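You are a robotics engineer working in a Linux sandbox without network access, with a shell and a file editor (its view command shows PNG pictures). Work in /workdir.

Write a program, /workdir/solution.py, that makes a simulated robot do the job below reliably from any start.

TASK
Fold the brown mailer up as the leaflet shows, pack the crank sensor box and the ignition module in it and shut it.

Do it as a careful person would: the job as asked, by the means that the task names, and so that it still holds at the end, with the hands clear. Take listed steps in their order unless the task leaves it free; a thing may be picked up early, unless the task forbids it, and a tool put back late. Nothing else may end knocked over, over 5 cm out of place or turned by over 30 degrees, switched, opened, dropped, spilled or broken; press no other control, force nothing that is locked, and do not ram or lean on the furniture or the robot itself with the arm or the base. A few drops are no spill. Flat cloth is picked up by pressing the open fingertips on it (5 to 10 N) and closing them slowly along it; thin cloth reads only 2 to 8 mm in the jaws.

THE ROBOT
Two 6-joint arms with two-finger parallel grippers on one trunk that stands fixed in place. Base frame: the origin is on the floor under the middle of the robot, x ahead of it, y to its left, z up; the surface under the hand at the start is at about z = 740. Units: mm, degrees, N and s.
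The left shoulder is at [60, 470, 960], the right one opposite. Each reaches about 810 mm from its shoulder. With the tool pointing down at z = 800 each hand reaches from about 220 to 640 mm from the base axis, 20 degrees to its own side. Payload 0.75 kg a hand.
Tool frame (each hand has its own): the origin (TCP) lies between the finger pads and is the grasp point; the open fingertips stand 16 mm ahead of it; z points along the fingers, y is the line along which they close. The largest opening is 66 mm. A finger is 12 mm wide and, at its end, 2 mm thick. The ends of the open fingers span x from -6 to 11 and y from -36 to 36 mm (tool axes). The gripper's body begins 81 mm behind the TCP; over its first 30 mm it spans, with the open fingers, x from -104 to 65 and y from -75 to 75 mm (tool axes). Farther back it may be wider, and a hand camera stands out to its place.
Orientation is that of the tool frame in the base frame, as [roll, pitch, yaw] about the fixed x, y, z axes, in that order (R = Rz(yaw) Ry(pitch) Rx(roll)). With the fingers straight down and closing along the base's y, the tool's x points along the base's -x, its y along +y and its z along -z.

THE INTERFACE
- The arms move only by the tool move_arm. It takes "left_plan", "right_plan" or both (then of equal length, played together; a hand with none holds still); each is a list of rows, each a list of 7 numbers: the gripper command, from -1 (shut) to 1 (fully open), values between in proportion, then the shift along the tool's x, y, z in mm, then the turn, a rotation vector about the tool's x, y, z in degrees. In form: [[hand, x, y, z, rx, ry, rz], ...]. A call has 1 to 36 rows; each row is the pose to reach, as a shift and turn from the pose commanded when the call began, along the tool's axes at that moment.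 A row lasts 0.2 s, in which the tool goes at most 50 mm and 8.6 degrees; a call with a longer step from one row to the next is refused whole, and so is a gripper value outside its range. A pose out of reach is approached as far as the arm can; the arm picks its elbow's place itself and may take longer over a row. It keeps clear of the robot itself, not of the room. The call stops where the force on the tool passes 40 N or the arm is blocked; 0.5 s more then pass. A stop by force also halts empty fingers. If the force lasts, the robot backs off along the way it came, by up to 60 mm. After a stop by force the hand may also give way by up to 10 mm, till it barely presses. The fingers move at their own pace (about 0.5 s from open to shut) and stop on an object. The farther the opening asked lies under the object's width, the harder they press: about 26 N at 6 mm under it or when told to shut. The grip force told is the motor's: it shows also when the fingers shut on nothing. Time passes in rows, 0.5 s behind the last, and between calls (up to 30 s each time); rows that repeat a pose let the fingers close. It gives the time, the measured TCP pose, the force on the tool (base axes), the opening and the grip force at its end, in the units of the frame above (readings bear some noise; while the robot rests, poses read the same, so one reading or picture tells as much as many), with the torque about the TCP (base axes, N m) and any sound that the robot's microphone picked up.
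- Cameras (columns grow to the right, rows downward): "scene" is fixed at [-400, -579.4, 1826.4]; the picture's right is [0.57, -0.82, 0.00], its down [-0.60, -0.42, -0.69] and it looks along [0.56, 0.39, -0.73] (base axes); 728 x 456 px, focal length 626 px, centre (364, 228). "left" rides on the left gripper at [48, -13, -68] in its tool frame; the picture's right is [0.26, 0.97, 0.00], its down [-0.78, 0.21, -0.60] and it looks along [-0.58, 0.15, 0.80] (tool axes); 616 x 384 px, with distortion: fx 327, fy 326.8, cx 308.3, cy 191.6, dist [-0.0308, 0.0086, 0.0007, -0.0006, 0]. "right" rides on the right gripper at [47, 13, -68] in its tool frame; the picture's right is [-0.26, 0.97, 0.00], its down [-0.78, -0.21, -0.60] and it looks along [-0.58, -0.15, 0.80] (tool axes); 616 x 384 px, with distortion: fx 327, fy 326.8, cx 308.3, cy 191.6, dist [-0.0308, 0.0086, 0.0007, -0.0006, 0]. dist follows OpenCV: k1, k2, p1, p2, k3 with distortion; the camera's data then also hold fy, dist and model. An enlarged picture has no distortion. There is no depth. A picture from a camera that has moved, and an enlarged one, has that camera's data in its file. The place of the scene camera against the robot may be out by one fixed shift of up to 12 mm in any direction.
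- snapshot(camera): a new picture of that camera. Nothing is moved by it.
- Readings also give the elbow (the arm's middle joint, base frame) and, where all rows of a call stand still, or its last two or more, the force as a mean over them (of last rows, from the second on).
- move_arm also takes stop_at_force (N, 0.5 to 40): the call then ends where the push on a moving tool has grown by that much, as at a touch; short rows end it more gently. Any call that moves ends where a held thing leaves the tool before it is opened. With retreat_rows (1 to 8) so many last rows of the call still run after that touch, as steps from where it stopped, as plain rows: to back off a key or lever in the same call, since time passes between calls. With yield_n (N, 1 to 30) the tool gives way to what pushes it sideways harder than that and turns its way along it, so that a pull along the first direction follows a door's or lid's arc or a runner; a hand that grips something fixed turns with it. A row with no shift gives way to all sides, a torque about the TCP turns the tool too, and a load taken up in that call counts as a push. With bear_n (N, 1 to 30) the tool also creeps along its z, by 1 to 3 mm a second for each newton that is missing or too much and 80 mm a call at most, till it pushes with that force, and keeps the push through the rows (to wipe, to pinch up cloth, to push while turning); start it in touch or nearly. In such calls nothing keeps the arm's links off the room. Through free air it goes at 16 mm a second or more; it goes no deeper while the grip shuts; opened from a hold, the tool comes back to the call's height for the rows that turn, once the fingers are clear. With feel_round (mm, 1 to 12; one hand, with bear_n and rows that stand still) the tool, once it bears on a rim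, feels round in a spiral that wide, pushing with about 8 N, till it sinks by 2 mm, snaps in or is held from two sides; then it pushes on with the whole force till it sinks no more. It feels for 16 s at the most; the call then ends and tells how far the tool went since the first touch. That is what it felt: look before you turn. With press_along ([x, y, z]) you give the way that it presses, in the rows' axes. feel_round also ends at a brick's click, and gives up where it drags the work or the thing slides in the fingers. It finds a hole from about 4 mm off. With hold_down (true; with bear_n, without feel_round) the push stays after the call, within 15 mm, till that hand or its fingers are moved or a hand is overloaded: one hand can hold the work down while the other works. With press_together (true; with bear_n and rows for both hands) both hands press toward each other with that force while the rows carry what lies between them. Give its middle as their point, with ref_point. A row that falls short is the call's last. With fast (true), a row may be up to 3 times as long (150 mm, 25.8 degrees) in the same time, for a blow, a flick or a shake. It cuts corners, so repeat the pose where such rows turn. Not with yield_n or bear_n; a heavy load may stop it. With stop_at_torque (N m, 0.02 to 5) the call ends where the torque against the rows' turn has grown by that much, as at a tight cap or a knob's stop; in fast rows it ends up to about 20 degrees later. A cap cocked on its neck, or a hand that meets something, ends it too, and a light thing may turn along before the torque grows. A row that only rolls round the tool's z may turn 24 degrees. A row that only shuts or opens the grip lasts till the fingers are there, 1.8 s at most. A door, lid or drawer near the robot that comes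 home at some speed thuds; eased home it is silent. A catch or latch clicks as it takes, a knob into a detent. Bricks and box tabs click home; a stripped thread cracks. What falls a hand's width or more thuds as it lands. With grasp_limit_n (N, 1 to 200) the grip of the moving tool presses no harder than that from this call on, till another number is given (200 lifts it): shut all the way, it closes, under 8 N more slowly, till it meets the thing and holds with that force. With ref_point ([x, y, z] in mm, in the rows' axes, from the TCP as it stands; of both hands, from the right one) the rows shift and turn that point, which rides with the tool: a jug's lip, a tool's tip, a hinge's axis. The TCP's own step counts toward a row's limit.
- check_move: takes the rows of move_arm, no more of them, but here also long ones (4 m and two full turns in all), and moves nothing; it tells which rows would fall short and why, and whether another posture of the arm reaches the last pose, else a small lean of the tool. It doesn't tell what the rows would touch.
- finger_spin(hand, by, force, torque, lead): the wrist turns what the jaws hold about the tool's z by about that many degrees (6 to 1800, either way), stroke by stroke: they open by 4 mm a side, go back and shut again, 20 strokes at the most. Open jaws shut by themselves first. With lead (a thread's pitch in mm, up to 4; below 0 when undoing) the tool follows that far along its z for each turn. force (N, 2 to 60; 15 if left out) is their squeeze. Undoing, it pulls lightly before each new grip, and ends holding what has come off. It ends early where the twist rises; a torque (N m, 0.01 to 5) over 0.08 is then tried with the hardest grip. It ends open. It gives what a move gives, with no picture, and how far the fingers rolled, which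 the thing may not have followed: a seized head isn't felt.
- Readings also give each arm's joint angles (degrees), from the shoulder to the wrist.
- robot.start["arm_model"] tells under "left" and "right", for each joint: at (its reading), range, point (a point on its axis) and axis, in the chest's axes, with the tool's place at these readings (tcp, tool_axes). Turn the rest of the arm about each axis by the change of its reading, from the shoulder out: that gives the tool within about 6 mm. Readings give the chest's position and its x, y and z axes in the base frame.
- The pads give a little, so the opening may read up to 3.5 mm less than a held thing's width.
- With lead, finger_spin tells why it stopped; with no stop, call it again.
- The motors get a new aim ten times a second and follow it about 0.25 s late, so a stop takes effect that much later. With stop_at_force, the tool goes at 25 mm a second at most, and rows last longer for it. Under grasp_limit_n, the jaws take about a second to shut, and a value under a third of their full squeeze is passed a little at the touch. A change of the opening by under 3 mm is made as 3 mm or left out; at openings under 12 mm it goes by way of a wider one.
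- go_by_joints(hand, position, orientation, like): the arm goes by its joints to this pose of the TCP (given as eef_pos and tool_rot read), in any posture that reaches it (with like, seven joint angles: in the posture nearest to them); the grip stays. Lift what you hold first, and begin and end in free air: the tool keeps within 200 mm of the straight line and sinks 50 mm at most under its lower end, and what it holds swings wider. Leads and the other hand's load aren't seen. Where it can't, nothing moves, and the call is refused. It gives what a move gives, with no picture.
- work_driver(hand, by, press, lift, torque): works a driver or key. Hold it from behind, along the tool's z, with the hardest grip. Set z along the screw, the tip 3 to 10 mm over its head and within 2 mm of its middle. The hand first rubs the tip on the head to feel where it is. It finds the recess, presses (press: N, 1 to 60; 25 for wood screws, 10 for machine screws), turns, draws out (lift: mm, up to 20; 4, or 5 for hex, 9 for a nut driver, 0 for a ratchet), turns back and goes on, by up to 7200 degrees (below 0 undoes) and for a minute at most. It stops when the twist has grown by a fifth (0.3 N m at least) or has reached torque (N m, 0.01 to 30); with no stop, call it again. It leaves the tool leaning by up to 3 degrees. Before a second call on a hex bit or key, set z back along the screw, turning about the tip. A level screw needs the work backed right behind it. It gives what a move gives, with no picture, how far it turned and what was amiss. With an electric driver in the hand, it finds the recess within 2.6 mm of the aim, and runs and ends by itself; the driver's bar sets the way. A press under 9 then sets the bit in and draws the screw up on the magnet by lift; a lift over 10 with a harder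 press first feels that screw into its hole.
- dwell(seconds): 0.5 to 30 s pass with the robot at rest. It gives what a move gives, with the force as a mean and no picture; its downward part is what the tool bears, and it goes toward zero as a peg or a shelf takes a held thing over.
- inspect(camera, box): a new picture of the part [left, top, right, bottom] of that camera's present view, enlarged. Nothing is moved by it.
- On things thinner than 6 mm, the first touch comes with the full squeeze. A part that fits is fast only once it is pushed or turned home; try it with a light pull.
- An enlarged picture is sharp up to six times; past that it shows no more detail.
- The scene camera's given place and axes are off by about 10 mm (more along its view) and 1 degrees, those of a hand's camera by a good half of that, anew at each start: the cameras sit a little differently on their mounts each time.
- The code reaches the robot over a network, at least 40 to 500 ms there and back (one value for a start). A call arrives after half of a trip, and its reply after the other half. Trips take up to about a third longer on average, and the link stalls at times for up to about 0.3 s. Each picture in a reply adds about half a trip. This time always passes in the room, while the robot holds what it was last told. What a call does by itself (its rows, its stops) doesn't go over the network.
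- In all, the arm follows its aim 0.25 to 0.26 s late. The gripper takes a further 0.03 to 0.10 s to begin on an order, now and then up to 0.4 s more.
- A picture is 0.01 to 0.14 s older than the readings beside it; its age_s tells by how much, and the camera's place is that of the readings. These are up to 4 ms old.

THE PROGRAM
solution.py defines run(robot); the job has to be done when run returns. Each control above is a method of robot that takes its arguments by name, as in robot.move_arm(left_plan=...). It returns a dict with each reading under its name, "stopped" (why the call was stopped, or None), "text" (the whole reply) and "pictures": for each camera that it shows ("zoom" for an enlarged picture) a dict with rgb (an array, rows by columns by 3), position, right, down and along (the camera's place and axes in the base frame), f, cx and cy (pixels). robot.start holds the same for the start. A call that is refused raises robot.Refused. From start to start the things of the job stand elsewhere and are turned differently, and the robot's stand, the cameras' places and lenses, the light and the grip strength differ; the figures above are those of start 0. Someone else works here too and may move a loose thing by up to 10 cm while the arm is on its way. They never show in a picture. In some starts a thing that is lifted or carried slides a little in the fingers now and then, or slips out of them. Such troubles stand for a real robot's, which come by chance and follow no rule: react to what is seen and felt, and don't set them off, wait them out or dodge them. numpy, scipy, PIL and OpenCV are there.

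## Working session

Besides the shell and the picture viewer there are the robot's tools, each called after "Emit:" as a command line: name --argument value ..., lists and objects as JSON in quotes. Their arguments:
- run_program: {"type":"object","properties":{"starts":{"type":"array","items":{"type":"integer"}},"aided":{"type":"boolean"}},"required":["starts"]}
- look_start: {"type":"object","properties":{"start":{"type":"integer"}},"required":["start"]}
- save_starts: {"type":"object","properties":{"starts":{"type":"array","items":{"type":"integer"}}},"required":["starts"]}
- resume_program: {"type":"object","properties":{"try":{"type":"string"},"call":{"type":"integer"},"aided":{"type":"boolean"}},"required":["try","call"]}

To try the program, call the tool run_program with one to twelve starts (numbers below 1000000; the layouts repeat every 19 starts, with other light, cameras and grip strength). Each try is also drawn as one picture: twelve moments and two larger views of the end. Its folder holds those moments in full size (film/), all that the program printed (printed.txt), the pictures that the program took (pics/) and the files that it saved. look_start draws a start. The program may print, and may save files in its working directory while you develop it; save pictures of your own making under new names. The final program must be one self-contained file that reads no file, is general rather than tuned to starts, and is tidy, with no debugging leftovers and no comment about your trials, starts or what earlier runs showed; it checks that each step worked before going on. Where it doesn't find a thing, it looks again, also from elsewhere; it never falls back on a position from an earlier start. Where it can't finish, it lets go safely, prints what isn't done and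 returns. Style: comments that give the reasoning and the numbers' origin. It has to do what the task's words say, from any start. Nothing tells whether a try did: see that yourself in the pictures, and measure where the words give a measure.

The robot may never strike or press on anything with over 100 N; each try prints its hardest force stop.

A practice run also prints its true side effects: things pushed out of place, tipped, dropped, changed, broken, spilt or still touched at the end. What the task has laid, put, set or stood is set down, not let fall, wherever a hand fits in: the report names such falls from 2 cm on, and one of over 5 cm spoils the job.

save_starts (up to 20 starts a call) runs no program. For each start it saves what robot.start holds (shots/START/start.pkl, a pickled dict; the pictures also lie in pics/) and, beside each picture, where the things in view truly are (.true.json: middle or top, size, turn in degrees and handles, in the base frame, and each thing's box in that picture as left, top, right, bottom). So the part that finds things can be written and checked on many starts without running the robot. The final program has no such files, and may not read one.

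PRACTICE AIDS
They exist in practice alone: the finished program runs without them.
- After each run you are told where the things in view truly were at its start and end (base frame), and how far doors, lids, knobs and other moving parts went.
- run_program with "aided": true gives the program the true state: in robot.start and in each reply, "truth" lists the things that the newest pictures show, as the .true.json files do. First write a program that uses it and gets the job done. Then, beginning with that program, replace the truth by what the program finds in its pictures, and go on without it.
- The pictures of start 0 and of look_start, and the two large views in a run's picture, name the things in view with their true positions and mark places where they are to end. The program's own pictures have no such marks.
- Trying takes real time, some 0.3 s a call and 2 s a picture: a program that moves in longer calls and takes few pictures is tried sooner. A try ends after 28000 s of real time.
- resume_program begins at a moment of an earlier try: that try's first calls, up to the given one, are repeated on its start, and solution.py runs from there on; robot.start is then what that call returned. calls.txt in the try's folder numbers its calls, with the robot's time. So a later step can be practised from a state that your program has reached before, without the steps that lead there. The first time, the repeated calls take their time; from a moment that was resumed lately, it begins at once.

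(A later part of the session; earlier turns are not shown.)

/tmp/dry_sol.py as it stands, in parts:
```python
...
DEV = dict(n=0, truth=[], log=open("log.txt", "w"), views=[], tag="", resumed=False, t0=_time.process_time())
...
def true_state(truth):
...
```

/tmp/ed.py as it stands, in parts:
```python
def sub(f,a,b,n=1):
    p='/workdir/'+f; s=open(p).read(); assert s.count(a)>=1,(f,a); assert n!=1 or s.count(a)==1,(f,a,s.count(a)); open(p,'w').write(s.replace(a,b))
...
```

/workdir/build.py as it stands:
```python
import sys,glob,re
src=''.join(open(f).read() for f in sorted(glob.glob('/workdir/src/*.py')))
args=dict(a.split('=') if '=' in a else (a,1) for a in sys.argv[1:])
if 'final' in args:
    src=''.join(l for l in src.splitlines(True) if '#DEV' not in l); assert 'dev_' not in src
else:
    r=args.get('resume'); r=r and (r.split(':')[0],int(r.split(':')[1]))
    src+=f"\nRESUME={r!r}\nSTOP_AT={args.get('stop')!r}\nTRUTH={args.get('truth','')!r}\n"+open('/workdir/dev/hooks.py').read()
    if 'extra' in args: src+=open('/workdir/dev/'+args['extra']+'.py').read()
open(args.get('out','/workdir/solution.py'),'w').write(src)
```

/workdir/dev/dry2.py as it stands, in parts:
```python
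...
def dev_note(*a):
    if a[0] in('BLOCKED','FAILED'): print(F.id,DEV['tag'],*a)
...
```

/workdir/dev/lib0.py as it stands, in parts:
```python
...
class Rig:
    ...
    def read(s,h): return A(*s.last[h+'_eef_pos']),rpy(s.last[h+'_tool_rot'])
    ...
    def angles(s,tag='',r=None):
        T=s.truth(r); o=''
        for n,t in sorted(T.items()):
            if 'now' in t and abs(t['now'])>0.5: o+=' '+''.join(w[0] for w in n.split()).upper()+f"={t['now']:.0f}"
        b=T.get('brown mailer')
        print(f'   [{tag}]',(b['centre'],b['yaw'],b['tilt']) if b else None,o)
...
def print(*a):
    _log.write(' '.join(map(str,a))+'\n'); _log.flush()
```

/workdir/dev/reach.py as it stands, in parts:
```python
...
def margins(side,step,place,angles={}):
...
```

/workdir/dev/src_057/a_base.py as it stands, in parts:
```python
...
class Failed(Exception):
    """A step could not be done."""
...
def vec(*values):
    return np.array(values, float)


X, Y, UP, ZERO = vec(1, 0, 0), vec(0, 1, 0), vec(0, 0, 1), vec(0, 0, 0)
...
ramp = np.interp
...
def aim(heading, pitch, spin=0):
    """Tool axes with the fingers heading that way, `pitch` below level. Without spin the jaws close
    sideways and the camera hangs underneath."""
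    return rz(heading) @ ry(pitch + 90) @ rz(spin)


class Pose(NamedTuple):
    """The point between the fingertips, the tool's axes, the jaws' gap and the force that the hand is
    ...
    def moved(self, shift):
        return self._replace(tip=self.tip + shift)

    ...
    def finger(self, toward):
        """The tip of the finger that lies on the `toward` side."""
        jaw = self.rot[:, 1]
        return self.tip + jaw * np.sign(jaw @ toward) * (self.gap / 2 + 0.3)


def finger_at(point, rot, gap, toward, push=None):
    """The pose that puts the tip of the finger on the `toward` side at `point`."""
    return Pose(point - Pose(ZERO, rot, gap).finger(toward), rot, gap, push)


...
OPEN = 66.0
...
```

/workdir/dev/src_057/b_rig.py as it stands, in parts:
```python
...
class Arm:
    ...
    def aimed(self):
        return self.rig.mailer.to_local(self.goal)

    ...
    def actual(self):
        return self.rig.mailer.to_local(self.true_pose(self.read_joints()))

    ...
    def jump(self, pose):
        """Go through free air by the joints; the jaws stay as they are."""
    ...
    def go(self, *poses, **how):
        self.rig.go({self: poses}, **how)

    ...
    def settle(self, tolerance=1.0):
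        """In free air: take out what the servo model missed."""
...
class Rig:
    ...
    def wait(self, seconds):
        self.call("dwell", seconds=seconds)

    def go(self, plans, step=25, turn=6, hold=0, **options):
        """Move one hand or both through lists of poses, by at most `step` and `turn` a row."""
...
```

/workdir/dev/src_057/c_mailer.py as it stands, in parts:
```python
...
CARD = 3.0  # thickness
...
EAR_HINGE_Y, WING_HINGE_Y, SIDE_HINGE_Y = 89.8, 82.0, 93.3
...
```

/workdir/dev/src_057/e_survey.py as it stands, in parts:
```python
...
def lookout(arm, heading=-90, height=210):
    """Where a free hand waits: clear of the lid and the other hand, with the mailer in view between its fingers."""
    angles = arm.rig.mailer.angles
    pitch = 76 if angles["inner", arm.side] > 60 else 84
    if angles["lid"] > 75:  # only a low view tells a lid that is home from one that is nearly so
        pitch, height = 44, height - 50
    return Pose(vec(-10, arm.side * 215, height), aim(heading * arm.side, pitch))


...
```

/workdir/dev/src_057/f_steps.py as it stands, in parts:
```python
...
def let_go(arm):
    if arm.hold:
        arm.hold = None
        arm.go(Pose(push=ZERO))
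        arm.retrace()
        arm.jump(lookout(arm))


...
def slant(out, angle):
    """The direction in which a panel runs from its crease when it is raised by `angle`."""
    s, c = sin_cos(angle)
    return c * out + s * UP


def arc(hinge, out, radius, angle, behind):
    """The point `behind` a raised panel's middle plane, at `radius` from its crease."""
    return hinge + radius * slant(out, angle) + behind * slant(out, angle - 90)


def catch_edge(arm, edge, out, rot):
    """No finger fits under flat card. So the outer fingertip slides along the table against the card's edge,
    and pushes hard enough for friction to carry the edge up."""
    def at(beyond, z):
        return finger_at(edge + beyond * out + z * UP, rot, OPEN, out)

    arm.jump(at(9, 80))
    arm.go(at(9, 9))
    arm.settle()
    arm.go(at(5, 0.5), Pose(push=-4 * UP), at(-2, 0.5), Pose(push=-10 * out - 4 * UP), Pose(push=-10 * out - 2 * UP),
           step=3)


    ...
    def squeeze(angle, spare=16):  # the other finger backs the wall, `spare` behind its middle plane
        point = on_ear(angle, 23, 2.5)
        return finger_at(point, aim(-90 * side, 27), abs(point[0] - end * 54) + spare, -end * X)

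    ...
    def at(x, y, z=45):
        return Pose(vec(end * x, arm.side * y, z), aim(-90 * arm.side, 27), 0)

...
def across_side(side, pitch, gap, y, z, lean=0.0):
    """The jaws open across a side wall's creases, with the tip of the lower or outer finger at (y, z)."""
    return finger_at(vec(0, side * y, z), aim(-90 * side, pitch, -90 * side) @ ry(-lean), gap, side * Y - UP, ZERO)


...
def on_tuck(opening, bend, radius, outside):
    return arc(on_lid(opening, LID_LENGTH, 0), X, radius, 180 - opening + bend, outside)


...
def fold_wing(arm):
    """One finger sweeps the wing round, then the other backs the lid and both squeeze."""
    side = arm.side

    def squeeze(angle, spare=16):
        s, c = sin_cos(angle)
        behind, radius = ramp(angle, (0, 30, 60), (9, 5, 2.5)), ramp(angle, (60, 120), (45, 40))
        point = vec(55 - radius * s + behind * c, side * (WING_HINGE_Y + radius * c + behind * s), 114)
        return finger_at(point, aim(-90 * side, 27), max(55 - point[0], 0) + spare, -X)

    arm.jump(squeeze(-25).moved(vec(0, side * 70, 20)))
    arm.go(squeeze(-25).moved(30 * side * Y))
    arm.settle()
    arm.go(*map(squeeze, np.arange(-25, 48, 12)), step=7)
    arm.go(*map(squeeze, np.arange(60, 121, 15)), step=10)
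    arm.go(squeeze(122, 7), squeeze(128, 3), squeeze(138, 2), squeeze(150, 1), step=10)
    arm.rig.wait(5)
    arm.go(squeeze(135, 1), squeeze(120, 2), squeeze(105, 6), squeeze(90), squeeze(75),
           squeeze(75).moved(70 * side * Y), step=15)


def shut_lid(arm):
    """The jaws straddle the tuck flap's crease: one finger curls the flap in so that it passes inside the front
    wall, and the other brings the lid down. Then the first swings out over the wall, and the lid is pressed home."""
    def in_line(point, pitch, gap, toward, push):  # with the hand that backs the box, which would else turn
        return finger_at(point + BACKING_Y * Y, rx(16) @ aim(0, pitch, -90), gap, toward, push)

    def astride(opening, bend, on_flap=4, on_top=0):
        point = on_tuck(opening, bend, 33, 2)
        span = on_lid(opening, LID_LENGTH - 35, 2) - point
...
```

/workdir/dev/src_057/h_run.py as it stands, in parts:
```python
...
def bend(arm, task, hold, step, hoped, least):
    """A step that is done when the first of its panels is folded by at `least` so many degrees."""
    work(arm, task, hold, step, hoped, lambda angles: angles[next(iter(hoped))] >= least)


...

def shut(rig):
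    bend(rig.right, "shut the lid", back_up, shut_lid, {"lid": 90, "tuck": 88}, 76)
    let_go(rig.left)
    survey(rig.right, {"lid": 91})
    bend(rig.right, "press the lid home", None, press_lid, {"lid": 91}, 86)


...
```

```bash
cd /workdir && python3 - <<'E'
exec(open('dev/ed.py').read())
sub('src/f_steps.py','''def shut_lid(arm):''','''def tip_lid(arm):
    """A fresh crease is too stiff to be led by the tuck flap, so the lid is first bent half way by its top edge.
    Bearing down there also keeps the box from sliding."""
    def on_edge(opening, force):
        return Pose(on_tuck(opening, 78, 12, 2), aim(0, ramp(opening, (50, 85), (80, 58)), -90), 0, -force * UP)

    opening = 90 - arm.rig.mailer.angles["lid"]
    first = on_edge(opening, 0)
    arm.jump(first.moved(vec(-55, -80, 50)))
    arm.go(first.moved(vec(-20, 0, 35)), first.moved(15 * UP))
    arm.settle()
    arm.go(first, *(on_edge(angle, 6) for angle in np.linspace(opening, 40, 14)), step=8)
    arm.rig.wait(3)
    arm.go(on_edge(50, 0), on_edge(60, 0), on_edge(70, 0).moved(vec(-10, 0, 35)), step=12)


def shut_lid(arm):''')
sub('src/h_run.py','''def shut(rig):
''','''def shut(rig):
    let_go(rig.left)
    bend(rig.right, "tip the lid", None, tip_lid, {"lid": 24, "tuck": 64}, 12)
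''')
sub('src/f_steps.py','''squeeze(138, 2), squeeze(150, 1), step=10)
    arm.rig.wait(5)
    arm.go(squeeze(135, 1),''','''squeeze(138, 2), squeeze(147, 1), squeeze(156, 1), step=10)
    arm.rig.wait(5)
    arm.go(squeeze(138, 1),''')
E
cat > dev/x_curl.py <<'E'

TRY=[0]
def curl_side(arm):
    side, length = arm.side, 130
    out, hinge, rot = side * Y, vec(0, side * SIDE_HINGE_Y, CARD / 2), aim(-90 * side, 80, -90 * side)
    k=(1,1.4,1.7)[TRY[0]]; TRY[0]+=1
    def lifting(angle):
        radius = length - ramp(angle, (0, 12, 25, 45), (2.5, 4, 9, 16))
        return finger_at(arc(hinge, out, radius, angle, 1), rot, OPEN, out,
                         -k*ramp(angle, (0, 5, 25, 55), (10, 12, 10, 0)) * slant(out, angle))
    def show():
        a=true_state(DEV["truth"])[1]
        dev_note("aim",arm.aimed.finger(out),"is",arm.actual.finger(out),"F",np.array(arm.rig.reply[arm.name+"_ft_force"]),[a.get((n,side)) for n in ("outer","top","inner")], arm.gap)
    catch_edge(arm, (SIDE_HINGE_Y + length) * out, out, rot); show()
    for part in np.split(np.r_[1:16, 17:32:2],[2,4,6,9,12,16,19]):
        arm.go(*map(lifting, part)); show()
    arm.rig.wait(2)
    arm.go(across_side(side, 75, OPEN, 235, 60))
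def raise_side(arm): raise Failed("enough")
E
python3 build.py && python3 dev/dry2.py 12 fast=1 | tail -8; python3 build.py resume=057_start2:351 extra=x_curl
```

```text
Traceback (most recent call last):
  File "/workdir/dev/dry2.py", line 147, in <module>
    F=Fake(st,'fast' in args); DEV.update(n=0,tag='',stopped=False); _run(F); print(st,'calls',DEV['n'],'t',round(F.t))
                                                                     ~~~~^^^
  File "<string>", line 1879, in run
  File "<string>", line 1850, in shut
  File "<string>", line 1762, in bend
  File "<string>", line 1754, in work
  File "/workdir/dev/dry2.py", line 123, in survey
    F.angles.update(NOM[DEV['tag']])
                    ~~~^^^^^^^^^^^^
KeyError: 'tip the lid'
```

Emit:
resume_program --try "057_start2" --call 351 --aided true

```text
start 2: the program ran to its end; ended at 639 s after 19 calls; force stops 0; side effects: none; picture: runs/058_start2/film.png
truly, at the start (base frame, mm): brown mailer middle [271.0, -79.0, 741.0], turned -88.0 degrees; crank sensor box middle [283.0, -494.0, 749.0], turned -94.0 degrees; brown mailer inside top [275.0, -79.0, 743.0], turned -88.0 degrees; ignition module middle [341.0, 280.0, 748.0], turned 78.0 degrees; brown mailer left back ear middle [352.0, 37.0, 741.0], turned to 0.0 degrees (shut 90.0, open 0.0); brown mailer left wall top middle [266.0, 81.0, 741.0], turned to 0.0 degrees (shut 90.0, open 0.0); brown mailer left outer wall middle [267.0, 46.0, 741.0], turned to -0.0 degrees (shut 90.0, open 0.0); brown mailer left inner wall middle [265.0, 115.0, 741.0], turned to 0.0 degrees (shut 90.0, open 0.0); brown mailer left lid wing middle [437.0, 31.0, 741.0], turned to 0.0 degrees (shut 90.0, open 0.0); brown mailer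 back wall middle [356.0, -76.0, 741.0], turned to -0.0 degrees (shut 90.0, open 0.0); brown mailer left front ear middle [183.0, 32.0, 741.0], turned to -0.0 degrees (shut 90.0, open 0.0); brown mailer lid middle [440.0, -74.0, 741.0], turned to -0.0 degrees (shut 90.0, open 0.0); brown mailer right lid wing middle [443.0, -179.0, 741.0], turned to 0.0 degrees (shut 90.0, open 0.0); brown mailer right back ear middle [358.0, -190.0, 741.0], turned to 0.0 degrees (shut 90.0, open 0.0); brown mailer right inner wall middle [276.0, -273.0, 741.0], turned to 0.0 degrees (shut 90.0, open 0.0); brown mailer front wall middle [186.0, -81.0, 741.0], turned to 0.0 degrees (shut 90.0, open 0.0)
truly, at the end (base frame, mm): brown mailer middle [400.0, -3.0, 741.0], turned -91.0 degrees; crank sensor box middle [537.0, -366.0, 749.0], turned -15.0 degrees; brown mailer inside top [404.0, -3.0, 743.0], turned -91.0 degrees; ignition module middle [542.0, 364.0, 748.0], turned -165.0 degrees; brown mailer right lid wing middle [457.0, -109.0, 857.0], turned to -0.3 degrees (shut 90.0, open 0.0); brown mailer left lid wing middle [460.0, 102.0, 857.0], turned to 0.1 degrees (shut 90.0, open 0.0); brown mailer right inner wall middle [397.0, -196.0, 748.0], turned to 12.8 degrees (shut 90.0, open 0.0); brown mailer right wall top middle [398.0, -163.0, 742.0], turned to -1.6 degrees (shut 90.0, open 0.0); brown mailer left inner wall middle [403.0, 191.0, 742.0], turned to 0.1 degrees (shut 90.0, open 0.0); brown mailer right front ear middle [367.0, -91.0, 773.0], turned to 91.8 degrees (shut 90.0, open 0.0); brown mailer tuck flap middle [463.0, -4.0, 937.0], turned to -0.9 degrees (shut 90.0, open 0.0); brown mailer right back ear middle [430.0, -93.0, 773.0], turned to 89.9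 degrees (shut 90.0, open 0.0); brown mailer left front ear middle [370.0, 88.0, 773.0], turned to 88.1 degrees (shut 90.0, open 0.0); brown mailer left wall top middle [402.0, 157.0, 742.0], turned to 0.4 degrees (shut 90.0, open 0.0); brown mailer left back ear middle [433.0, 86.0, 773.0], turned to 91.3 degrees (shut 90.0, open 0.0); brown mailer right outer wall middle [398.0, -128.0, 742.0], turned to 0.2 degrees (shut 90.0, open 0.0)
truly, parts that move: brown mailer left back ear turns from 90 (shut) to 0 (open) degrees: 0 at the start, -35.8 to 157.3 on the way, 91.3 at the end; brown mailer left wall top turns from 90 (shut) to 0 (open) degrees: 0 at the start, -0.1 to 1.7 on the way, 0.4 at the end; brown mailer left outer wall turns from 90 (shut) to 0 (open) degrees: -0 at the start, -0.4 to 0.8 on the way, 0 at the end; brown mailer left inner wall turns from 90 (shut) to 0 (open) degrees: 0 at the start, 0 to 0.2 on the way, 0.1 at the end; brown mailer left lid wing turns from 90 (shut) to 0 (open) degrees: 0 at the start, 0 to 0.1 on the way, 0.1 at the end; brown mailer back wall turns from 90 (shut) to 0 (open) degrees: -0 at the start, -0 to 150.3 on the way, 87.8 at the end; brown mailer left front ear turns from 90 (shut) to 0 (open) degrees: -0 at the start, -21.9 to 156.6 on the way, 88.1 at the end; brown mailer lid turns from 90 (shut) to 0 (open) degrees: -0 at the start, -1.3 to 7.5 on the way, -0.4 at the end
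Stopped: enough. Not done: roll in the side walls, pack the goods, fold the tuck flap and the wings, shut the lid
```

```bash
cd /workdir; cat runs/058*/log.txt | cut -c1-170
```

```text
curl the right side (351, 606s)
aim [   0.  -221.3    0.5] is [  -2.5 -221.4   -0.1] F [-1.3 -8.  -0.5] [0.4, -0.2, -0.2] 66.0
aim [   0.  -220.5    4.9] is [  -2.5 -221.1    1.5] F [ -1.9 -11.7  -1.7] [1.0, -0.2, -0.2] 66.0
aim [   0.  -220.1    9.4] is [  -2.4 -221.2    5.2] F [ -1.  -10.7  -2.1] [2.7, -0.1, -0.2] 66.0
aim [   0.  -219.5   13.8] is [  -2.  -220.5   10.4] F [ -1.7 -10.   -1.6] [2.8, 2.2, 2.0] 66.0
aim [  -0.  -218.3   20.3] is [  -2.  -218.9   16.9] F [ -1.4 -10.   -1.2] [-0.0, 7.8, 8.0] 66.0
aim [  -0.  -216.8   26.7] is [  -2.1 -216.6   24.1] F [-2.1 -8.9 -0.9] [-0.0, 11.1, 11.4] 66.0
aim [   0.  -212.2   36.8] is [  -2.1 -211.2   34.9] F [-1.5 -8.5  0.5] [-0.0, 15.0, 18.6] 66.0
aim [   0.  -205.8   48.2] is [  -2.1 -201.3   46.5] F [ 0.1 -5.1  0.4] [-0.0, 15.0, 33.1] 66.0
aim [  -0.  -195.7   61.9] is [  -6.4 -185.9   58.2] F [ 0.4 -0.4 -1.7] [0.2, -1.6, 12.8] 66.0
  [367] q0.21    RIW=7?
raise the right side (367, 629s)
FAILED enough
END calls 370 t 638.5 cpu 2 FW=87 BW=88 LFE=89 LBE=95 RFE=93 RBE=92 RIW=7
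```

```bash
cd /workdir && grep -n "shut the lid" dev/dry2.py | cut -c1-200; cat > dev/x_curl.py <<'E'

TRY=[0]
VARS=[(1,1,80),(1.35,1,80),(1,0.5,80)]
def curl_side(arm):
    side, length = arm.side, 130
    k,sp,pitch=VARS[TRY[0]]; TRY[0]+=1
    out, hinge, rot = side * Y, vec(0, side * SIDE_HINGE_Y, CARD / 2), aim(-90 * side, pitch, -90 * side)
    def lifting(angle):
        radius = length - ramp(angle, (0, 12, 25, 45), (2.5, 4, 9, 16))
        return finger_at(arc(hinge, out, radius, angle, 1), rot, OPEN, out,
                         -k*ramp(angle, (0, 5, 25, 55), (10, 12, 10, 0)) * slant(out, angle))
    def show():
        a=true_state(DEV["truth"])[1]
        dev_note("aim",arm.aimed.finger(out),"is",arm.actual.finger(out),"F",np.array(arm.rig.reply[arm.name+"_ft_force"]),[a.get((n,side)) for n in ("outer","top","inner")], arm.gap)
    catch_edge(arm, (SIDE_HINGE_Y + length) * out, out, rot); show()
    arm.go(*map(lifting, np.r_[sp:8:sp,8:16, 17:32:2])); show()
    arm.rig.wait(2)
    arm.go(across_side(side, 75, OPEN, 235, 60))
def raise_side(arm): raise Failed("enough")
E
python3 build.py resume=057_start2:351 extra=x_curl
```

```text
35:NOM={'lift the wing':{('wing',-1):19},'crease the front wall':{'front':24},'raise the back wall':{'back':48},'fold the back wall':{'back':88},'fold the front wall':{'front':88},'flatten the wing':{
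```

Emit:
resume_program --try "057_start2" --call 351 --aided true

```text
start 2: the program ran to its end; ended at 636 s after 14 calls; force stops 0; side effects: none; picture: runs/059_start2/film.png
truly, at the start (base frame, mm): brown mailer middle [271.0, -79.0, 741.0], turned -88.0 degrees; crank sensor box middle [283.0, -494.0, 749.0], turned -94.0 degrees; brown mailer inside top [275.0, -79.0, 743.0], turned -88.0 degrees; ignition module middle [341.0, 280.0, 748.0], turned 78.0 degrees; brown mailer left back ear middle [352.0, 37.0, 741.0], turned to 0.0 degrees (shut 90.0, open 0.0); brown mailer left wall top middle [266.0, 81.0, 741.0], turned to 0.0 degrees (shut 90.0, open 0.0); brown mailer left outer wall middle [267.0, 46.0, 741.0], turned to -0.0 degrees (shut 90.0, open 0.0); brown mailer left inner wall middle [265.0, 115.0, 741.0], turned to 0.0 degrees (shut 90.0, open 0.0); brown mailer left lid wing middle [437.0, 31.0, 741.0], turned to 0.0 degrees (shut 90.0, open 0.0); brown mailer back wall middle [356.0, -76.0, 741.0], turned to -0.0 degrees (shut 90.0, open 0.0); brown mailer left front ear middle [183.0, 32.0, 741.0], turned to -0.0 degrees (shut 90.0, open 0.0); brown mailer lid middle [440.0, -74.0, 741.0], turned to -0.0 degrees (shut 90.0, open 0.0); brown mailer right lid wing middle [443.0, -179.0, 741.0], turned to 0.0 degrees (shut 90.0, open 0.0); brown mailer right back ear middle [358.0, -190.0, 741.0], turned to 0.0 degrees (shut 90.0, open 0.0); brown mailer right inner wall middle [276.0, -273.0, 741.0], turned to 0.0 degrees (shut 90.0, open 0.0); brown mailer front wall middle [186.0, -81.0, 741.0], turned to 0.0 degrees (shut 90.0, open 0.0)
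truly, at the end (base frame, mm): brown mailer middle [400.0, -3.0, 741.0], turned -91.0 degrees; crank sensor box middle [537.0, -366.0, 749.0], turned -15.0 degrees; brown mailer inside top [404.0, -3.0, 743.0], turned -91.0 degrees; ignition module middle [542.0, 364.0, 748.0], turned -165.0 degrees; brown mailer right lid wing middle [457.0, -109.0, 857.0], turned to -0.3 degrees (shut 90.0, open 0.0); brown mailer left lid wing middle [460.0, 102.0, 857.0], turned to 0.1 degrees (shut 90.0, open 0.0); brown mailer right inner wall middle [397.0, -196.0, 747.0], turned to 11.8 degrees (shut 90.0, open 0.0); brown mailer right wall top middle [397.0, -162.0, 742.0], turned to -1.6 degrees (shut 90.0, open 0.0); brown mailer left inner wall middle [403.0, 191.0, 742.0], turned to 0.1 degrees (shut 90.0, open 0.0); brown mailer right front ear middle [367.0, -91.0, 773.0], turned to 91.8 degrees (shut 90.0, open 0.0); brown mailer tuck flap middle [462.0, -4.0, 937.0], turned to -0.9 degrees (shut 90.0, open 0.0); brown mailer right back ear middle [430.0, -93.0, 772.0], turned to 89.9 degrees (shut 90.0, open 0.0); brown mailer left front ear middle [370.0, 89.0, 773.0], turned to 88.1 degrees (shut 90.0, open 0.0); brown mailer left wall top middle [403.0, 157.0, 742.0], turned to 0.4 degrees (shut 90.0, open 0.0); brown mailer left back ear middle [433.0, 86.0, 772.0], turned to 91.3 degrees (shut 90.0, open 0.0); brown mailer right outer wall middle [398.0, -128.0, 742.0], turned to 0.2 degrees (shut 90.0, open 0.0)
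truly, parts that move: brown mailer left back ear turns from 90 (shut) to 0 (open) degrees: 0 at the start, 0 to 91.3 on the way, 91.3 at the end; brown mailer left wall top turns from 90 (shut) to 0 (open) degrees: 0 at the start, 0 to 0.4 on the way, 0.4 at the end; brown mailer left outer wall turns from 90 (shut) to 0 (open) degrees: -0 at the start, -0 to -0 on the way, 0 at the end; brown mailer left inner wall turns from 90 (shut) to 0 (open) degrees: 0 at the start, 0 to 0.1 on the way, 0.1 at the end; brown mailer left lid wing turns from 90 (shut) to 0 (open) degrees: 0 at the start, 0 to 0.1 on the way, 0.1 at the end; brown mailer back wall turns from 90 (shut) to 0 (open) degrees: -0 at the start, -0 to 88.1 on the way, 87.9 at the end; brown mailer left front ear turns from 90 (shut) to 0 (open) degrees: -0 at the start, -0 to 88.1 on the way, 88.1 at the end; brown mailer lid turns from 90 (shut) to 0 (open) degrees: -0 at the start, -0.4 to -0 on the way, -0.4 at the end
Stopped: enough. Not done: roll in the side walls, pack the goods, fold the tuck flap and the wings, shut the lid
```

```bash
cd /workdir; cat runs/059*/log.txt | cut -c1-170
```

```text
curl the right side (351, 606s)
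aim [   0.  -221.3    0.5] is [  -2.2 -221.2   -0.2] F [-2.2 -8.8 -0.9] [0.5, -0.2, -0.2] 66.0
aim [  -0.  -195.7   61.9] is [  -6.7 -186.7   58.9] F [ 0.8 -1.5 -2.6] [0.2, -1.6, 11.8] 66.0
  [362] q0.21    RWT=3? RIW=4?
raise the right side (362, 626s)
FAILED enough
END calls 365 t 636.0 cpu 1 FW=87 BW=88 LFE=89 LBE=95 RFE=93 RBE=91 RWT=3 RIW=4
```

```bash
cd /workdir && python3 - <<'E'
exec(open('dev/ed.py').read())
sub('src/f_steps.py','''    arm.go(at(5, 0.5), Pose(push=-4 * UP), at(-2, 0.5), Pose(push=-10 * out - 4 * UP), Pose(push=-10 * out - 2 * UP),
           step=3)''','''    arm.go(at(5, 0.5), Pose(push=-7 * UP), at(-2, 0.5), *(Pose(push=-10 * out - down * UP) for down in (7, 7, 5, 2)),
           step=3)''')
sub('src/f_steps.py','ramp(angle, (0, 12, 25, 45), (2.5, 4, 9, 16))','ramp(angle, (0, 12, 20, 28), (2.5, 4, 9, 17))')
sub('src/f_steps.py','''        return finger_at(arc(hinge, out, radius, angle, 1), rot, OPEN, out,
                         -ramp(angle, (0, 5, 25, 55), (10, 12, 10, 0)) * slant(out, angle))''','''        push = -ramp(angle, (0, 5, 25), (11, 12, 10)) * slant(out, angle)
        return finger_at(arc(hinge, out, radius, angle, 1), rot, OPEN, out, push)''')
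sub('src/f_steps.py','np.r_[1:16, 17:32:2]','np.r_[0.5:5:0.5, 5:16, 17:28:2]')
sub('dev/dry2.py',"NOM={'lift the wing'","NOM={'tip the lid':{'lid':24},'lift the wing'")
E
python3 build.py && python3 dev/dry2.py 12 fast=1 | tail -8; for s in 6 8 11 15 16 17 18 0 1 3 4; do echo "== $s"; grep -E " L=(7|8|9)[0-9]|press" runs/057_start$s/log.txt | grep -v END| cut -c1-100; done; cat dev/reach.py | head -40
```

```text
12 calls 517 t 947
LIFT THE WING | r fin/table 4@12:115
CREASE THE FRONT WALL | r fin/table 4@12:130
RAISE THE BACK WALL | r fin/table 4@12:148
RAISE THE RIGHT SIDE | HANDS r.tip 15@12:311
RAISE THE LEFT SIDE | HANDS r.rail 15@12:358
FOLD THE TUCK FLAP | HANDS r.rail 24@12:448 | HANDS r.cam 23@12:448
FOLD THE LEFT WING | HANDS r.rail 25@12:460
== 6
  [615] q0.29 moved [-4.2  0.4 -0.7]   L=83(92) TF=94(88) RLW=84(89)
  [620] q0.26  err [ 1.7 -1.3  0.4]  L=86(92) RLW=84(89)
press the lid home (620, 1302s)
  [630] q0.27  err [ 1.7 -3.   0.6]  L=86(92) RLW=84(89)
press the lid home AGAIN (630, 1330s)
  [640] q0.27  err [ 1.8 -3.1  0.6]  L=86(92) RLW=84(89)
== 8
  [604] q0.29    L=84(91) TF=95(88)
  [609] q0.30  err [ 2.4 -1.4  0.3]  L=88?
== 11
  [631] q0.29    L=85(91) TF=91(88)
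  [636] q0.29 moved [-0.5 -2.5  0.3] err [ 0.7 -2.4  0.3]  L=88?
== 15
  [564] q0.26 moved [-2.4  0.9 -0.7]   L=84(92) TF=89
  [569] q0.24    L=87?
== 16
  [651] q0.31 moved [-5.7 -1.6 -0.5]   L=84(92) TF=93(88)
  [656] q0.30    L=86?
== 17
  [573] q0.30 moved [-2.6  0.2 -1.2]   L=85(92) TF=83(88)
  [578] q0.26 moved [-0.2 -3.   0.2] err [ 0.8 -3.  -0.1]  L=87?
== 18
  [648] q0.30    L=83(91) TF=85(88)
  [653] q0.29  err [ 1.8 -1.2  0.4]  L=86(91)
== 0
  [651] q0.25 moved [-2.3 -1.8 -0.2]   L=83(91) TF=89 LLW=94(89)
  [656] q0.25 moved [ 0.7 -4.9  0.1] err [ 0.6 -4.7  0.1]  L=86(91) LLW=94(89)
== 1
  [630] q0.27 moved [-3.8  2.2 -0.3]   L=83(92) TF=90(88)
  [635] q0.27  err [ 0.1 -2.1  0.7]  L=86?
== 3
  [606] q0.25    L=84(92) TF=88 LWT=86(91) LIW=94(88)
  [611] q0.21  err [ 2.1 -0.7  0.1]  L=85? LWT=86(91) LIW=94(88) RIW=94(89)
press the lid home (611, 1063s)
  [619] q0.22  err [ 1.9 -1.6  0.2]  L=85? LWT=86(91) LIW=94(88) RIW=94(89)
press the lid home AGAIN (619, 1085s)
  [629] q0.22    L=86? LWT=86(91) LIW=94(88) RIW=94(89)
== 4
  [630] q0.29 moved [-3.6  0.2 -0.1] err [ 2.7  0.7 -0.3]  L=83(92) TF=94(88) LWT=86(93) LIW=94(86)
  [635] q0.25  err [ 2.6 -0.3  0.4]  L=87? LWT=86(93) LIW=94(86)
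"""joint margins of a step for several box places: python3 dev/reach.py side step [angles...]"""
import sys
exec(open('/workdir/dev/dry2.py').read().split("if __name__")[0])
def margins(side,step,place,angles={}):
    global F
    F=Fake(12,True); F.check=lambda *a:None; rig=Rig(F); rig.mailer.place=vec(*place); rig.mailer.angles.update(angles); arm=rig.arms[side]; Q=[]
    def jf(pose,near=None):
        r=Arm.joints_for(arm,pose,near)
        w=norm(pose.tip-pose.rot@TIP-HAND*pose.rot[:,2]-shoulder(side))
        s=solve_joints(side,pose.tip-pose.rot@TIP,pose.rot,near)
        Q.append((r if r is not None else s[0] if s else np.full(6,np.nan),w,rig.mailer.to_local(pose).tip))
        return r
    arm.joints_for=jf; ok=True
    try: step(arm)
    except Blocked as e: ok=False
    q=np.array([a[0] for a in Q])
    return ok,np.nanmin(q,0).round(),np.nanmax(q,0).round(),round(max(a[1] for a in Q)),'' if ok else Q[-1][2].round()
np.set_printoptions(precision=0)
```

```bash
cd /workdir && python3 - <<'E'
exec(open('dev/ed.py').read())
sub('src/e_survey.py','pitch, height = 44, height - 50','pitch, height = 44, height - 105')
sub('src/h_run.py','press_lid, {"lid": 91}, 86)','press_lid, {"lid": 91}, 85)')
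E
python3 build.py && cat > /tmp/r.py <<'E'
exec(open('/workdir/dev/reach.py').read())
for place in ((400,0,0),(430,10,3),(430,-10,-3),(440,20,0),(360,-50,10)):
    print(place,margins(-1,tip_lid,place,{'lid':1,'tuck':63}))
    print('   ',margins(-1,shut_lid,place,{'lid':25,'tuck':63}))
    print('   ',margins(-1,lambda a:a.jump(lookout(a)),place,{'lid':90})[0],margins(1,fold_wing,place)[0],margins(-1,fold_wing,place)[0])
E
python3 /tmp/r.py; python3 dev/dry2.py 12 fast=1 | tail -4
```

```text
(400, 0, 0) (True, array([ 60.,  19.,  54., -32.,  63., -29.]), array([ 62.,  44.,  85.,  -9.,  77., -17.]), 565, '')
    (True, array([ 57.,  17.,  58., -38.,  40., -35.]), array([67., 46., 87.,  5., 62.,  7.]), 557, '')
    True True True
(430, 10, 3) (True, array([ 57.,  23.,  41., -30.,  61., -35.]), array([ 60.,  51.,  79.,  -8.,  82., -24.]), 586, '')
    (True, array([ 54.,  21.,  46., -34.,  39., -40.]), array([64., 51., 80.,  7., 67., -2.]), 579, '')
    True True True
(430, -10, -3) (True, array([ 57.,  21.,  48., -31.,  64., -29.]), array([ 59.,  47.,  82.,  -9.,  80., -17.]), 575, '')
    (True, array([ 54.,  18.,  53., -37.,  41., -34.]), array([64., 48., 84.,  5., 64.,  5.]), 567, '')
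    True True True
(440, 20, 0) (True, array([ 57.,  27.,  25., -30.,  65., -33.]), array([ 60.,  59.,  74.,  -8.,  90., -22.]), 602, '')
    (True, array([ 54.,  24.,  34., -33.,  43., -36.]), array([64., 55., 75.,  6., 71., -2.]), 594, '')
    True True True
(360, -50, 10) (True, array([ 60.,   6.,  82., -32.,  52., -37.]), array([ 63.,  28., 105.,  -9.,  64., -22.]), 495, '')
    (True, array([ 56.,   4.,  83., -47.,  26., -48.]), array([ 68.,  33., 104.,  10.,  55.,  11.]), 490, '')
    True True True
RAISE THE RIGHT SIDE | HANDS r.tip 15@12:311
RAISE THE LEFT SIDE | HANDS r.rail 15@12:358
FOLD THE TUCK FLAP | HANDS r.rail 24@12:448 | HANDS r.cam 23@12:448
FOLD THE LEFT WING | HANDS r.rail 25@12:460
```

```bash
cd /workdir && python3 - <<'E'
exec(open('dev/ed.py').read())
sub('src/f_steps.py','aim(0, ramp(opening, (50, 85), (80, 58)), -90), 0, -force * UP)','aim(0, ramp(opening, (50, 85), (72, 58)), -90), 0, -force * UP)')
E
python3 build.py
```

```text
(no output)
```

Emit:
run_program --starts '[21,24,26,28,29,31,32,33,35,38,39,42]' --aided true

```text
start 21: the program ran to its end; ended at 1045 s after 591 calls; force stops 0; side effects: none; picture: runs/060_start21/film.png
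truly, at the start (base frame, mm): brown mailer middle [271.0, -79.0, 741.0], turned -88.0 degrees; crank sensor box middle [283.0, -494.0, 749.0], turned -94.0 degrees; brown mailer inside top [275.0, -79.0, 743.0], turned -88.0 degrees; ignition module middle [341.0, 280.0, 748.0], turned 78.0 degrees; brown mailer left back ear middle [352.0, 37.0, 741.0], turned to 0.0 degrees (shut 90.0, open 0.0); brown mailer left outer wall middle [267.0, 46.0, 741.0], turned to -0.0 degrees (shut 90.0, open 0.0); brown mailer left lid wing middle [437.0, 31.0, 741.0], turned to 0.0 degrees (shut 90.0, open 0.0); brown mailer left wall top middle [266.0, 81.0, 741.0], turned to 0.0 degrees (shut 90.0, open 0.0); brown mailer left inner wall middle [265.0, 115.0, 741.0], turned to 0.0 degrees (shut 90.0, open 0.0); brown mailer back wall middle [356.0, -76.0, 741.0], turned to -0.0 degrees (shut 90.0, open 0.0); brown mailer lid middle [440.0, -74.0, 741.0], turned to -0.0 degrees (shut 90.0, open 0.0); brown mailer left front ear middle [183.0, 32.0, 741.0], turned to -0.0 degrees (shut 90.0, open 0.0); brown mailer tuck flap middle [520.0, -72.0, 741.0], turned to -0.0 degrees (shut 90.0, open 0.0); brown mailer front wall middle [186.0, -81.0, 741.0], turned to 0.0 degrees (shut 90.0, open 0.0); brown mailer right lid wing middle [443.0, -179.0, 741.0], turned to 0.0 degrees (shut 90.0, open 0.0); brown mailer right back ear middle [358.0, -190.0, 741.0], turned to 0.0 degrees (shut 90.0, open 0.0)
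truly, at the end (base frame, mm): brown mailer middle [402.0, 5.0, 741.0], turned -92.0 degrees; crank sensor box middle [407.0, -26.0, 752.0], turned 179.0 degrees; brown mailer inside top [406.0, 5.0, 743.0], turned -92.0 degrees; ignition module middle [409.0, 39.0, 751.0], turned 179.0 degrees; brown mailer right wall top middle [398.0, -85.0, 805.0], turned to 88.4 degrees (shut 90.0, open 0.0); brown mailer left wall top middle [405.0, 95.0, 804.0], turned to 93.0 degrees (shut 90.0, open 0.0); brown mailer right outer wall middle [398.0, -88.0, 773.0], turned to 89.6 degrees (shut 90.0, open 0.0); brown mailer left outer wall middle [405.0, 99.0, 773.0], turned to 89.6 degrees (shut 90.0, open 0.0); brown mailer right inner wall middle [399.0, -81.0, 774.0], turned to 91.0 degrees (shut 90.0, open 0.0); brown mailer right lid wing middle [400.0, -77.0, 779.0], turned to 89.4 degrees (shut 90.0, open 0.0); brown mailer left inner wall middle [405.0, 91.0, 773.0], turned to 86.3 degrees (shut 90.0, open 0.0); brown mailer left lid wing middle [406.0, 87.0, 779.0], turned to 90.6 degrees (shut 90.0, open 0.0); brown mailer lid middle [402.0, 5.0, 802.0], turned to 91.5 degrees (shut 90.0, open 0.0); brown mailer tuck flap middle [350.0, 7.0, 772.0], turned to 88.1 degrees (shut 90.0, open 0.0); brown mailer front wall middle [347.0, 7.0, 773.0], turned to 89.3 degrees (shut 90.0, open 0.0); brown mailer back wall middle [455.0, 3.0, 773.0], turned to 91.0 degrees (shut 90.0, open 0.0)
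truly, parts that move: brown mailer left back ear turns from 90 (shut) to 0 (open) degrees: 0 at the start, -39.1 to 156 on the way, 89.5 at the end; brown mailer left outer wall turns from 90 (shut) to 0 (open) degrees: -0 at the start, -0.1 to 90.4 on the way, 89.6 at the end; brown mailer left lid wing turns from 90 (shut) to 0 (open) degrees: 0 at the start, 0 to 154.6 on the way, 90.6 at the end; brown mailer left wall top turns from 90 (shut) to 0 (open) degrees: 0 at the start, -0.5 to 98.1 on the way, 93 at the end; brown mailer left inner wall turns from 90 (shut) to 0 (open) degrees: 0 at the start, 0 to 108.9 on the way, 86.3 at the end; brown mailer back wall turns from 90 (shut) to 0 (open) degrees: -0 at the start, -0 to 150.8 on the way, 91 at the end; brown mailer lid turns from 90 (shut) to 0 (open) degrees: -0 at the start, -2.1 to 91.5 on the way, 91.5 at the end; brown mailer left front ear turns from 90 (shut) to 0 (open) degrees: -0 at the start, -22.7 to 160.8 on the way, 89.5 at the end
The mailer is folded, packed and shut.

start 24: the program ran to its end; ended at 1210 s after 602 calls; force stops 0; side effects: none; picture: runs/060_start24/film.png
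truly, at the start (base frame, mm): brown mailer middle [270.0, 52.0, 741.0], turned -87.0 degrees; crank sensor box middle [347.0, -348.0, 749.0], turned 85.0 degrees; brown mailer inside top [274.0, 52.0, 743.0], turned -87.0 degrees; ignition module middle [398.0, 285.0, 748.0], turned -151.0 degrees; brown mailer left back ear middle [347.0, 170.0, 741.0], turned to 0.0 degrees (shut 90.0, open 0.0); brown mailer left outer wall middle [262.0, 176.0, 741.0], turned to -0.0 degrees (shut 90.0, open 0.0); brown mailer left wall top middle [260.0, 211.0, 741.0], turned to 0.0 degrees (shut 90.0, open 0.0); brown mailer back wall middle [355.0, 56.0, 741.0], turned to -0.0 degrees (shut 90.0, open 0.0); brown mailer left lid wing middle [433.0, 166.0, 741.0], turned to 0.0 degrees (shut 90.0, open 0.0); brown mailer left inner wall middle [258.0, 245.0, 741.0], turned to 0.0 degrees (shut 90.0, open 0.0); brown mailer lid middle [439.0, 61.0, 741.0], turned to -0.0 degrees (shut 90.0, open 0.0); brown mailer left front ear middle [179.0, 160.0, 741.0], turned to -0.0 degrees (shut 90.0, open 0.0); brown mailer right wall top middle [279.0, -108.0, 741.0], turned to 0.0 degrees (shut 90.0, open 0.0); brown mailer right outer wall middle [277.0, -73.0, 741.0], turned to -0.0 degrees (shut 90.0, open 0.0); brown mailer front wall middle [185.0, 47.0, 741.0], turned to 0.0 degrees (shut 90.0, open 0.0); brown mailer right inner wall middle [281.0, -142.0, 741.0], turned to 0.0 degrees (shut 90.0, open 0.0)
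truly, at the end (base frame, mm): brown mailer middle [407.0, -1.0, 741.0], turned -92.0 degrees; crank sensor box middle [409.0, -31.0, 752.0], turned -2.0 degrees; brown mailer inside top [411.0, -2.0, 743.0], turned -92.0 degrees; ignition module middle [415.0, 27.0, 751.0], turned 178.0 degrees; brown mailer right wall top middle [403.0, -92.0, 805.0], turned to 88.8 degrees (shut 90.0, open 0.0); brown mailer left wall top middle [410.0, 89.0, 805.0], turned to 88.9 degrees (shut 90.0, open 0.0); brown mailer right outer wall middle [403.0, -95.0, 773.0], turned to 89.6 degrees (shut 90.0, open 0.0); brown mailer left outer wall middle [410.0, 92.0, 773.0], turned to 89.6 degrees (shut 90.0, open 0.0); brown mailer right inner wall middle [404.0, -88.0, 774.0], turned to 90.6 degrees (shut 90.0, open 0.0); brown mailer left inner wall middle [410.0, 85.0, 774.0], turned to 90.4 degrees (shut 90.0, open 0.0); brown mailer right lid wing middle [405.0, -83.0, 779.0], turned to 90.8 degrees (shut 90.0, open 0.0); brown mailer left lid wing middle [411.0, 80.0, 779.0], turned to 90.5 degrees (shut 90.0, open 0.0); brown mailer right back ear middle [433.0, -92.0, 771.0], turned to 89.5 degrees (shut 90.0, open 0.0); brown mailer lid middle [407.0, -1.0, 802.0], turned to 91.5 degrees (shut 90.0, open 0.0); brown mailer tuck flap middle [355.0, 0.0, 772.0], turned to 88.1 degrees (shut 90.0, open 0.0); brown mailer front wall middle [352.0, 1.0, 773.0], turned to 89.3 degrees (shut 90.0, open 0.0)
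truly, parts that move: brown mailer left back ear turns from 90 (shut) to 0 (open) degrees: 0 at the start, -32.8 to 155.5 on the way, 89.5 at the end; brown mailer left outer wall turns from 90 (shut) to 0 (open) degrees: -0 at the start, -0.2 to 90.4 on the way, 89.6 at the end; brown mailer left wall top turns from 90 (shut) to 0 (open) degrees: 0 at the start, -0.2 to 98.1 on the way, 88.9 at the end; brown mailer back wall turns from 90 (shut) to 0 (open) degrees: -0 at the start, -0 to 149.5 on the way, 91 at the end; brown mailer left lid wing turns from 90 (shut) to 0 (open) degrees: 0 at the start, -7.1 to 154.5 on the way, 90.5 at the end; brown mailer left inner wall turns from 90 (shut) to 0 (open) degrees: 0 at the start, 0 to 110.2 on the way, 90.4 at the end; brown mailer lid turns from 90 (shut) to 0 (open) degrees: -0 at the start, -1.3 to 91.5 on the way, 91.5 at the end; brown mailer left front ear turns from 90 (shut) to 0 (open) degrees: -0 at the start, -27.7 to 157.9 on the way, 89.5 at the end
The mailer is folded, packed and shut.

start 26: the program ran to its end; ended at 759 s after 389 calls; force stops 0; side effects: none; picture: runs/060_start26/film.png
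truly, at the start (base frame, mm): brown mailer middle [355.0, -34.0, 741.0], turned -81.0 degrees; crank sensor box middle [332.0, -392.0, 749.0], turned -169.0 degrees; brown mailer inside top [359.0, -33.0, 743.0], turned -81.0 degrees; ignition module middle [374.0, 292.0, 748.0], turned -9.0 degrees; brown mailer right wall top middle [380.0, -192.0, 741.0], turned to 0.0 degrees (shut 90.0, open 0.0); brown mailer right inner wall middle [386.0, -225.0, 741.0], turned to 0.0 degrees (shut 90.0, open 0.0); brown mailer right outer wall middle [375.0, -157.0, 741.0], turned to -0.0 degrees (shut 90.0, open 0.0); brown mailer right front ear middle [290.0, -159.0, 741.0], turned to -0.0 degrees (shut 90.0, open 0.0); brown mailer right back ear middle [456.0, -133.0, 741.0], turned to 0.0 degrees (shut 90.0, open 0.0); brown mailer left wall top middle [330.0, 124.0, 741.0], turned to 0.0 degrees (shut 90.0, open 0.0); brown mailer front wall middle [271.0, -47.0, 741.0], turned to 0.0 degrees (shut 90.0, open 0.0); brown mailer left outer wall middle [335.0, 90.0, 741.0], turned to -0.0 degrees (shut 90.0, open 0.0); brown mailer left inner wall middle [325.0, 158.0, 741.0], turned to 0.0 degrees (shut 90.0, open 0.0); brown mailer left back ear middle [420.0, 92.0, 741.0], turned to 0.0 degrees (shut 90.0, open 0.0); brown mailer left front ear middle [254.0, 65.0, 741.0], turned to -0.0 degrees (shut 90.0, open 0.0); brown mailer back wall middle [440.0, -20.0, 741.0], turned to -0.0 degrees (shut 90.0, open 0.0)
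truly, at the end (base frame, mm): brown mailer middle [354.0, -144.0, 741.0], turned -51.0 degrees; crank sensor box middle [537.0, -367.0, 749.0], turned 164.0 degrees; brown mailer inside top [357.0, -142.0, 743.0], turned -51.0 degrees; ignition module middle [535.0, 362.0, 748.0], turned 15.0 degrees; brown mailer tuck flap middle [406.0, -102.0, 937.0], turned to 0.1 degrees (shut 90.0, open 0.0); brown mailer right lid wing middle [469.0, -186.0, 857.0], turned to 0.2 degrees (shut 90.0, open 0.0); brown mailer lid middle [402.0, -105.0, 857.0], turned to 0.9 degrees (shut 90.0, open 0.0); brown mailer right inner wall middle [421.0, -226.0, 811.0], turned to 72.3 degrees (shut 90.0, open 0.0); brown mailer right wall top middle [438.0, -247.0, 794.0], turned to 29.8 degrees (shut 90.0, open 0.0); brown mailer right front ear middle [387.0, -235.0, 773.0], turned to 88.7 degrees (shut 90.0, open 0.0); brown mailer right back ear middle [437.0, -194.0, 773.0], turned to 88.9 degrees (shut 90.0, open 0.0); brown mailer right outer wall middle [426.0, -232.0, 766.0], turned to 51.6 degrees (shut 90.0, open 0.0); brown mailer left lid wing middle [335.0, -24.0, 857.0], turned to 0.1 degrees (shut 90.0, open 0.0); brown mailer front wall middle [311.0, -180.0, 773.0], turned to 86.6 degrees (shut 90.0, open 0.0); brown mailer back wall middle [398.0, -109.0, 773.0], turned to 85.5 degrees (shut 90.0, open 0.0); brown mailer left front ear middle [272.0, -95.0, 773.0], turned to 87.7 degrees (shut 90.0, open 0.0)
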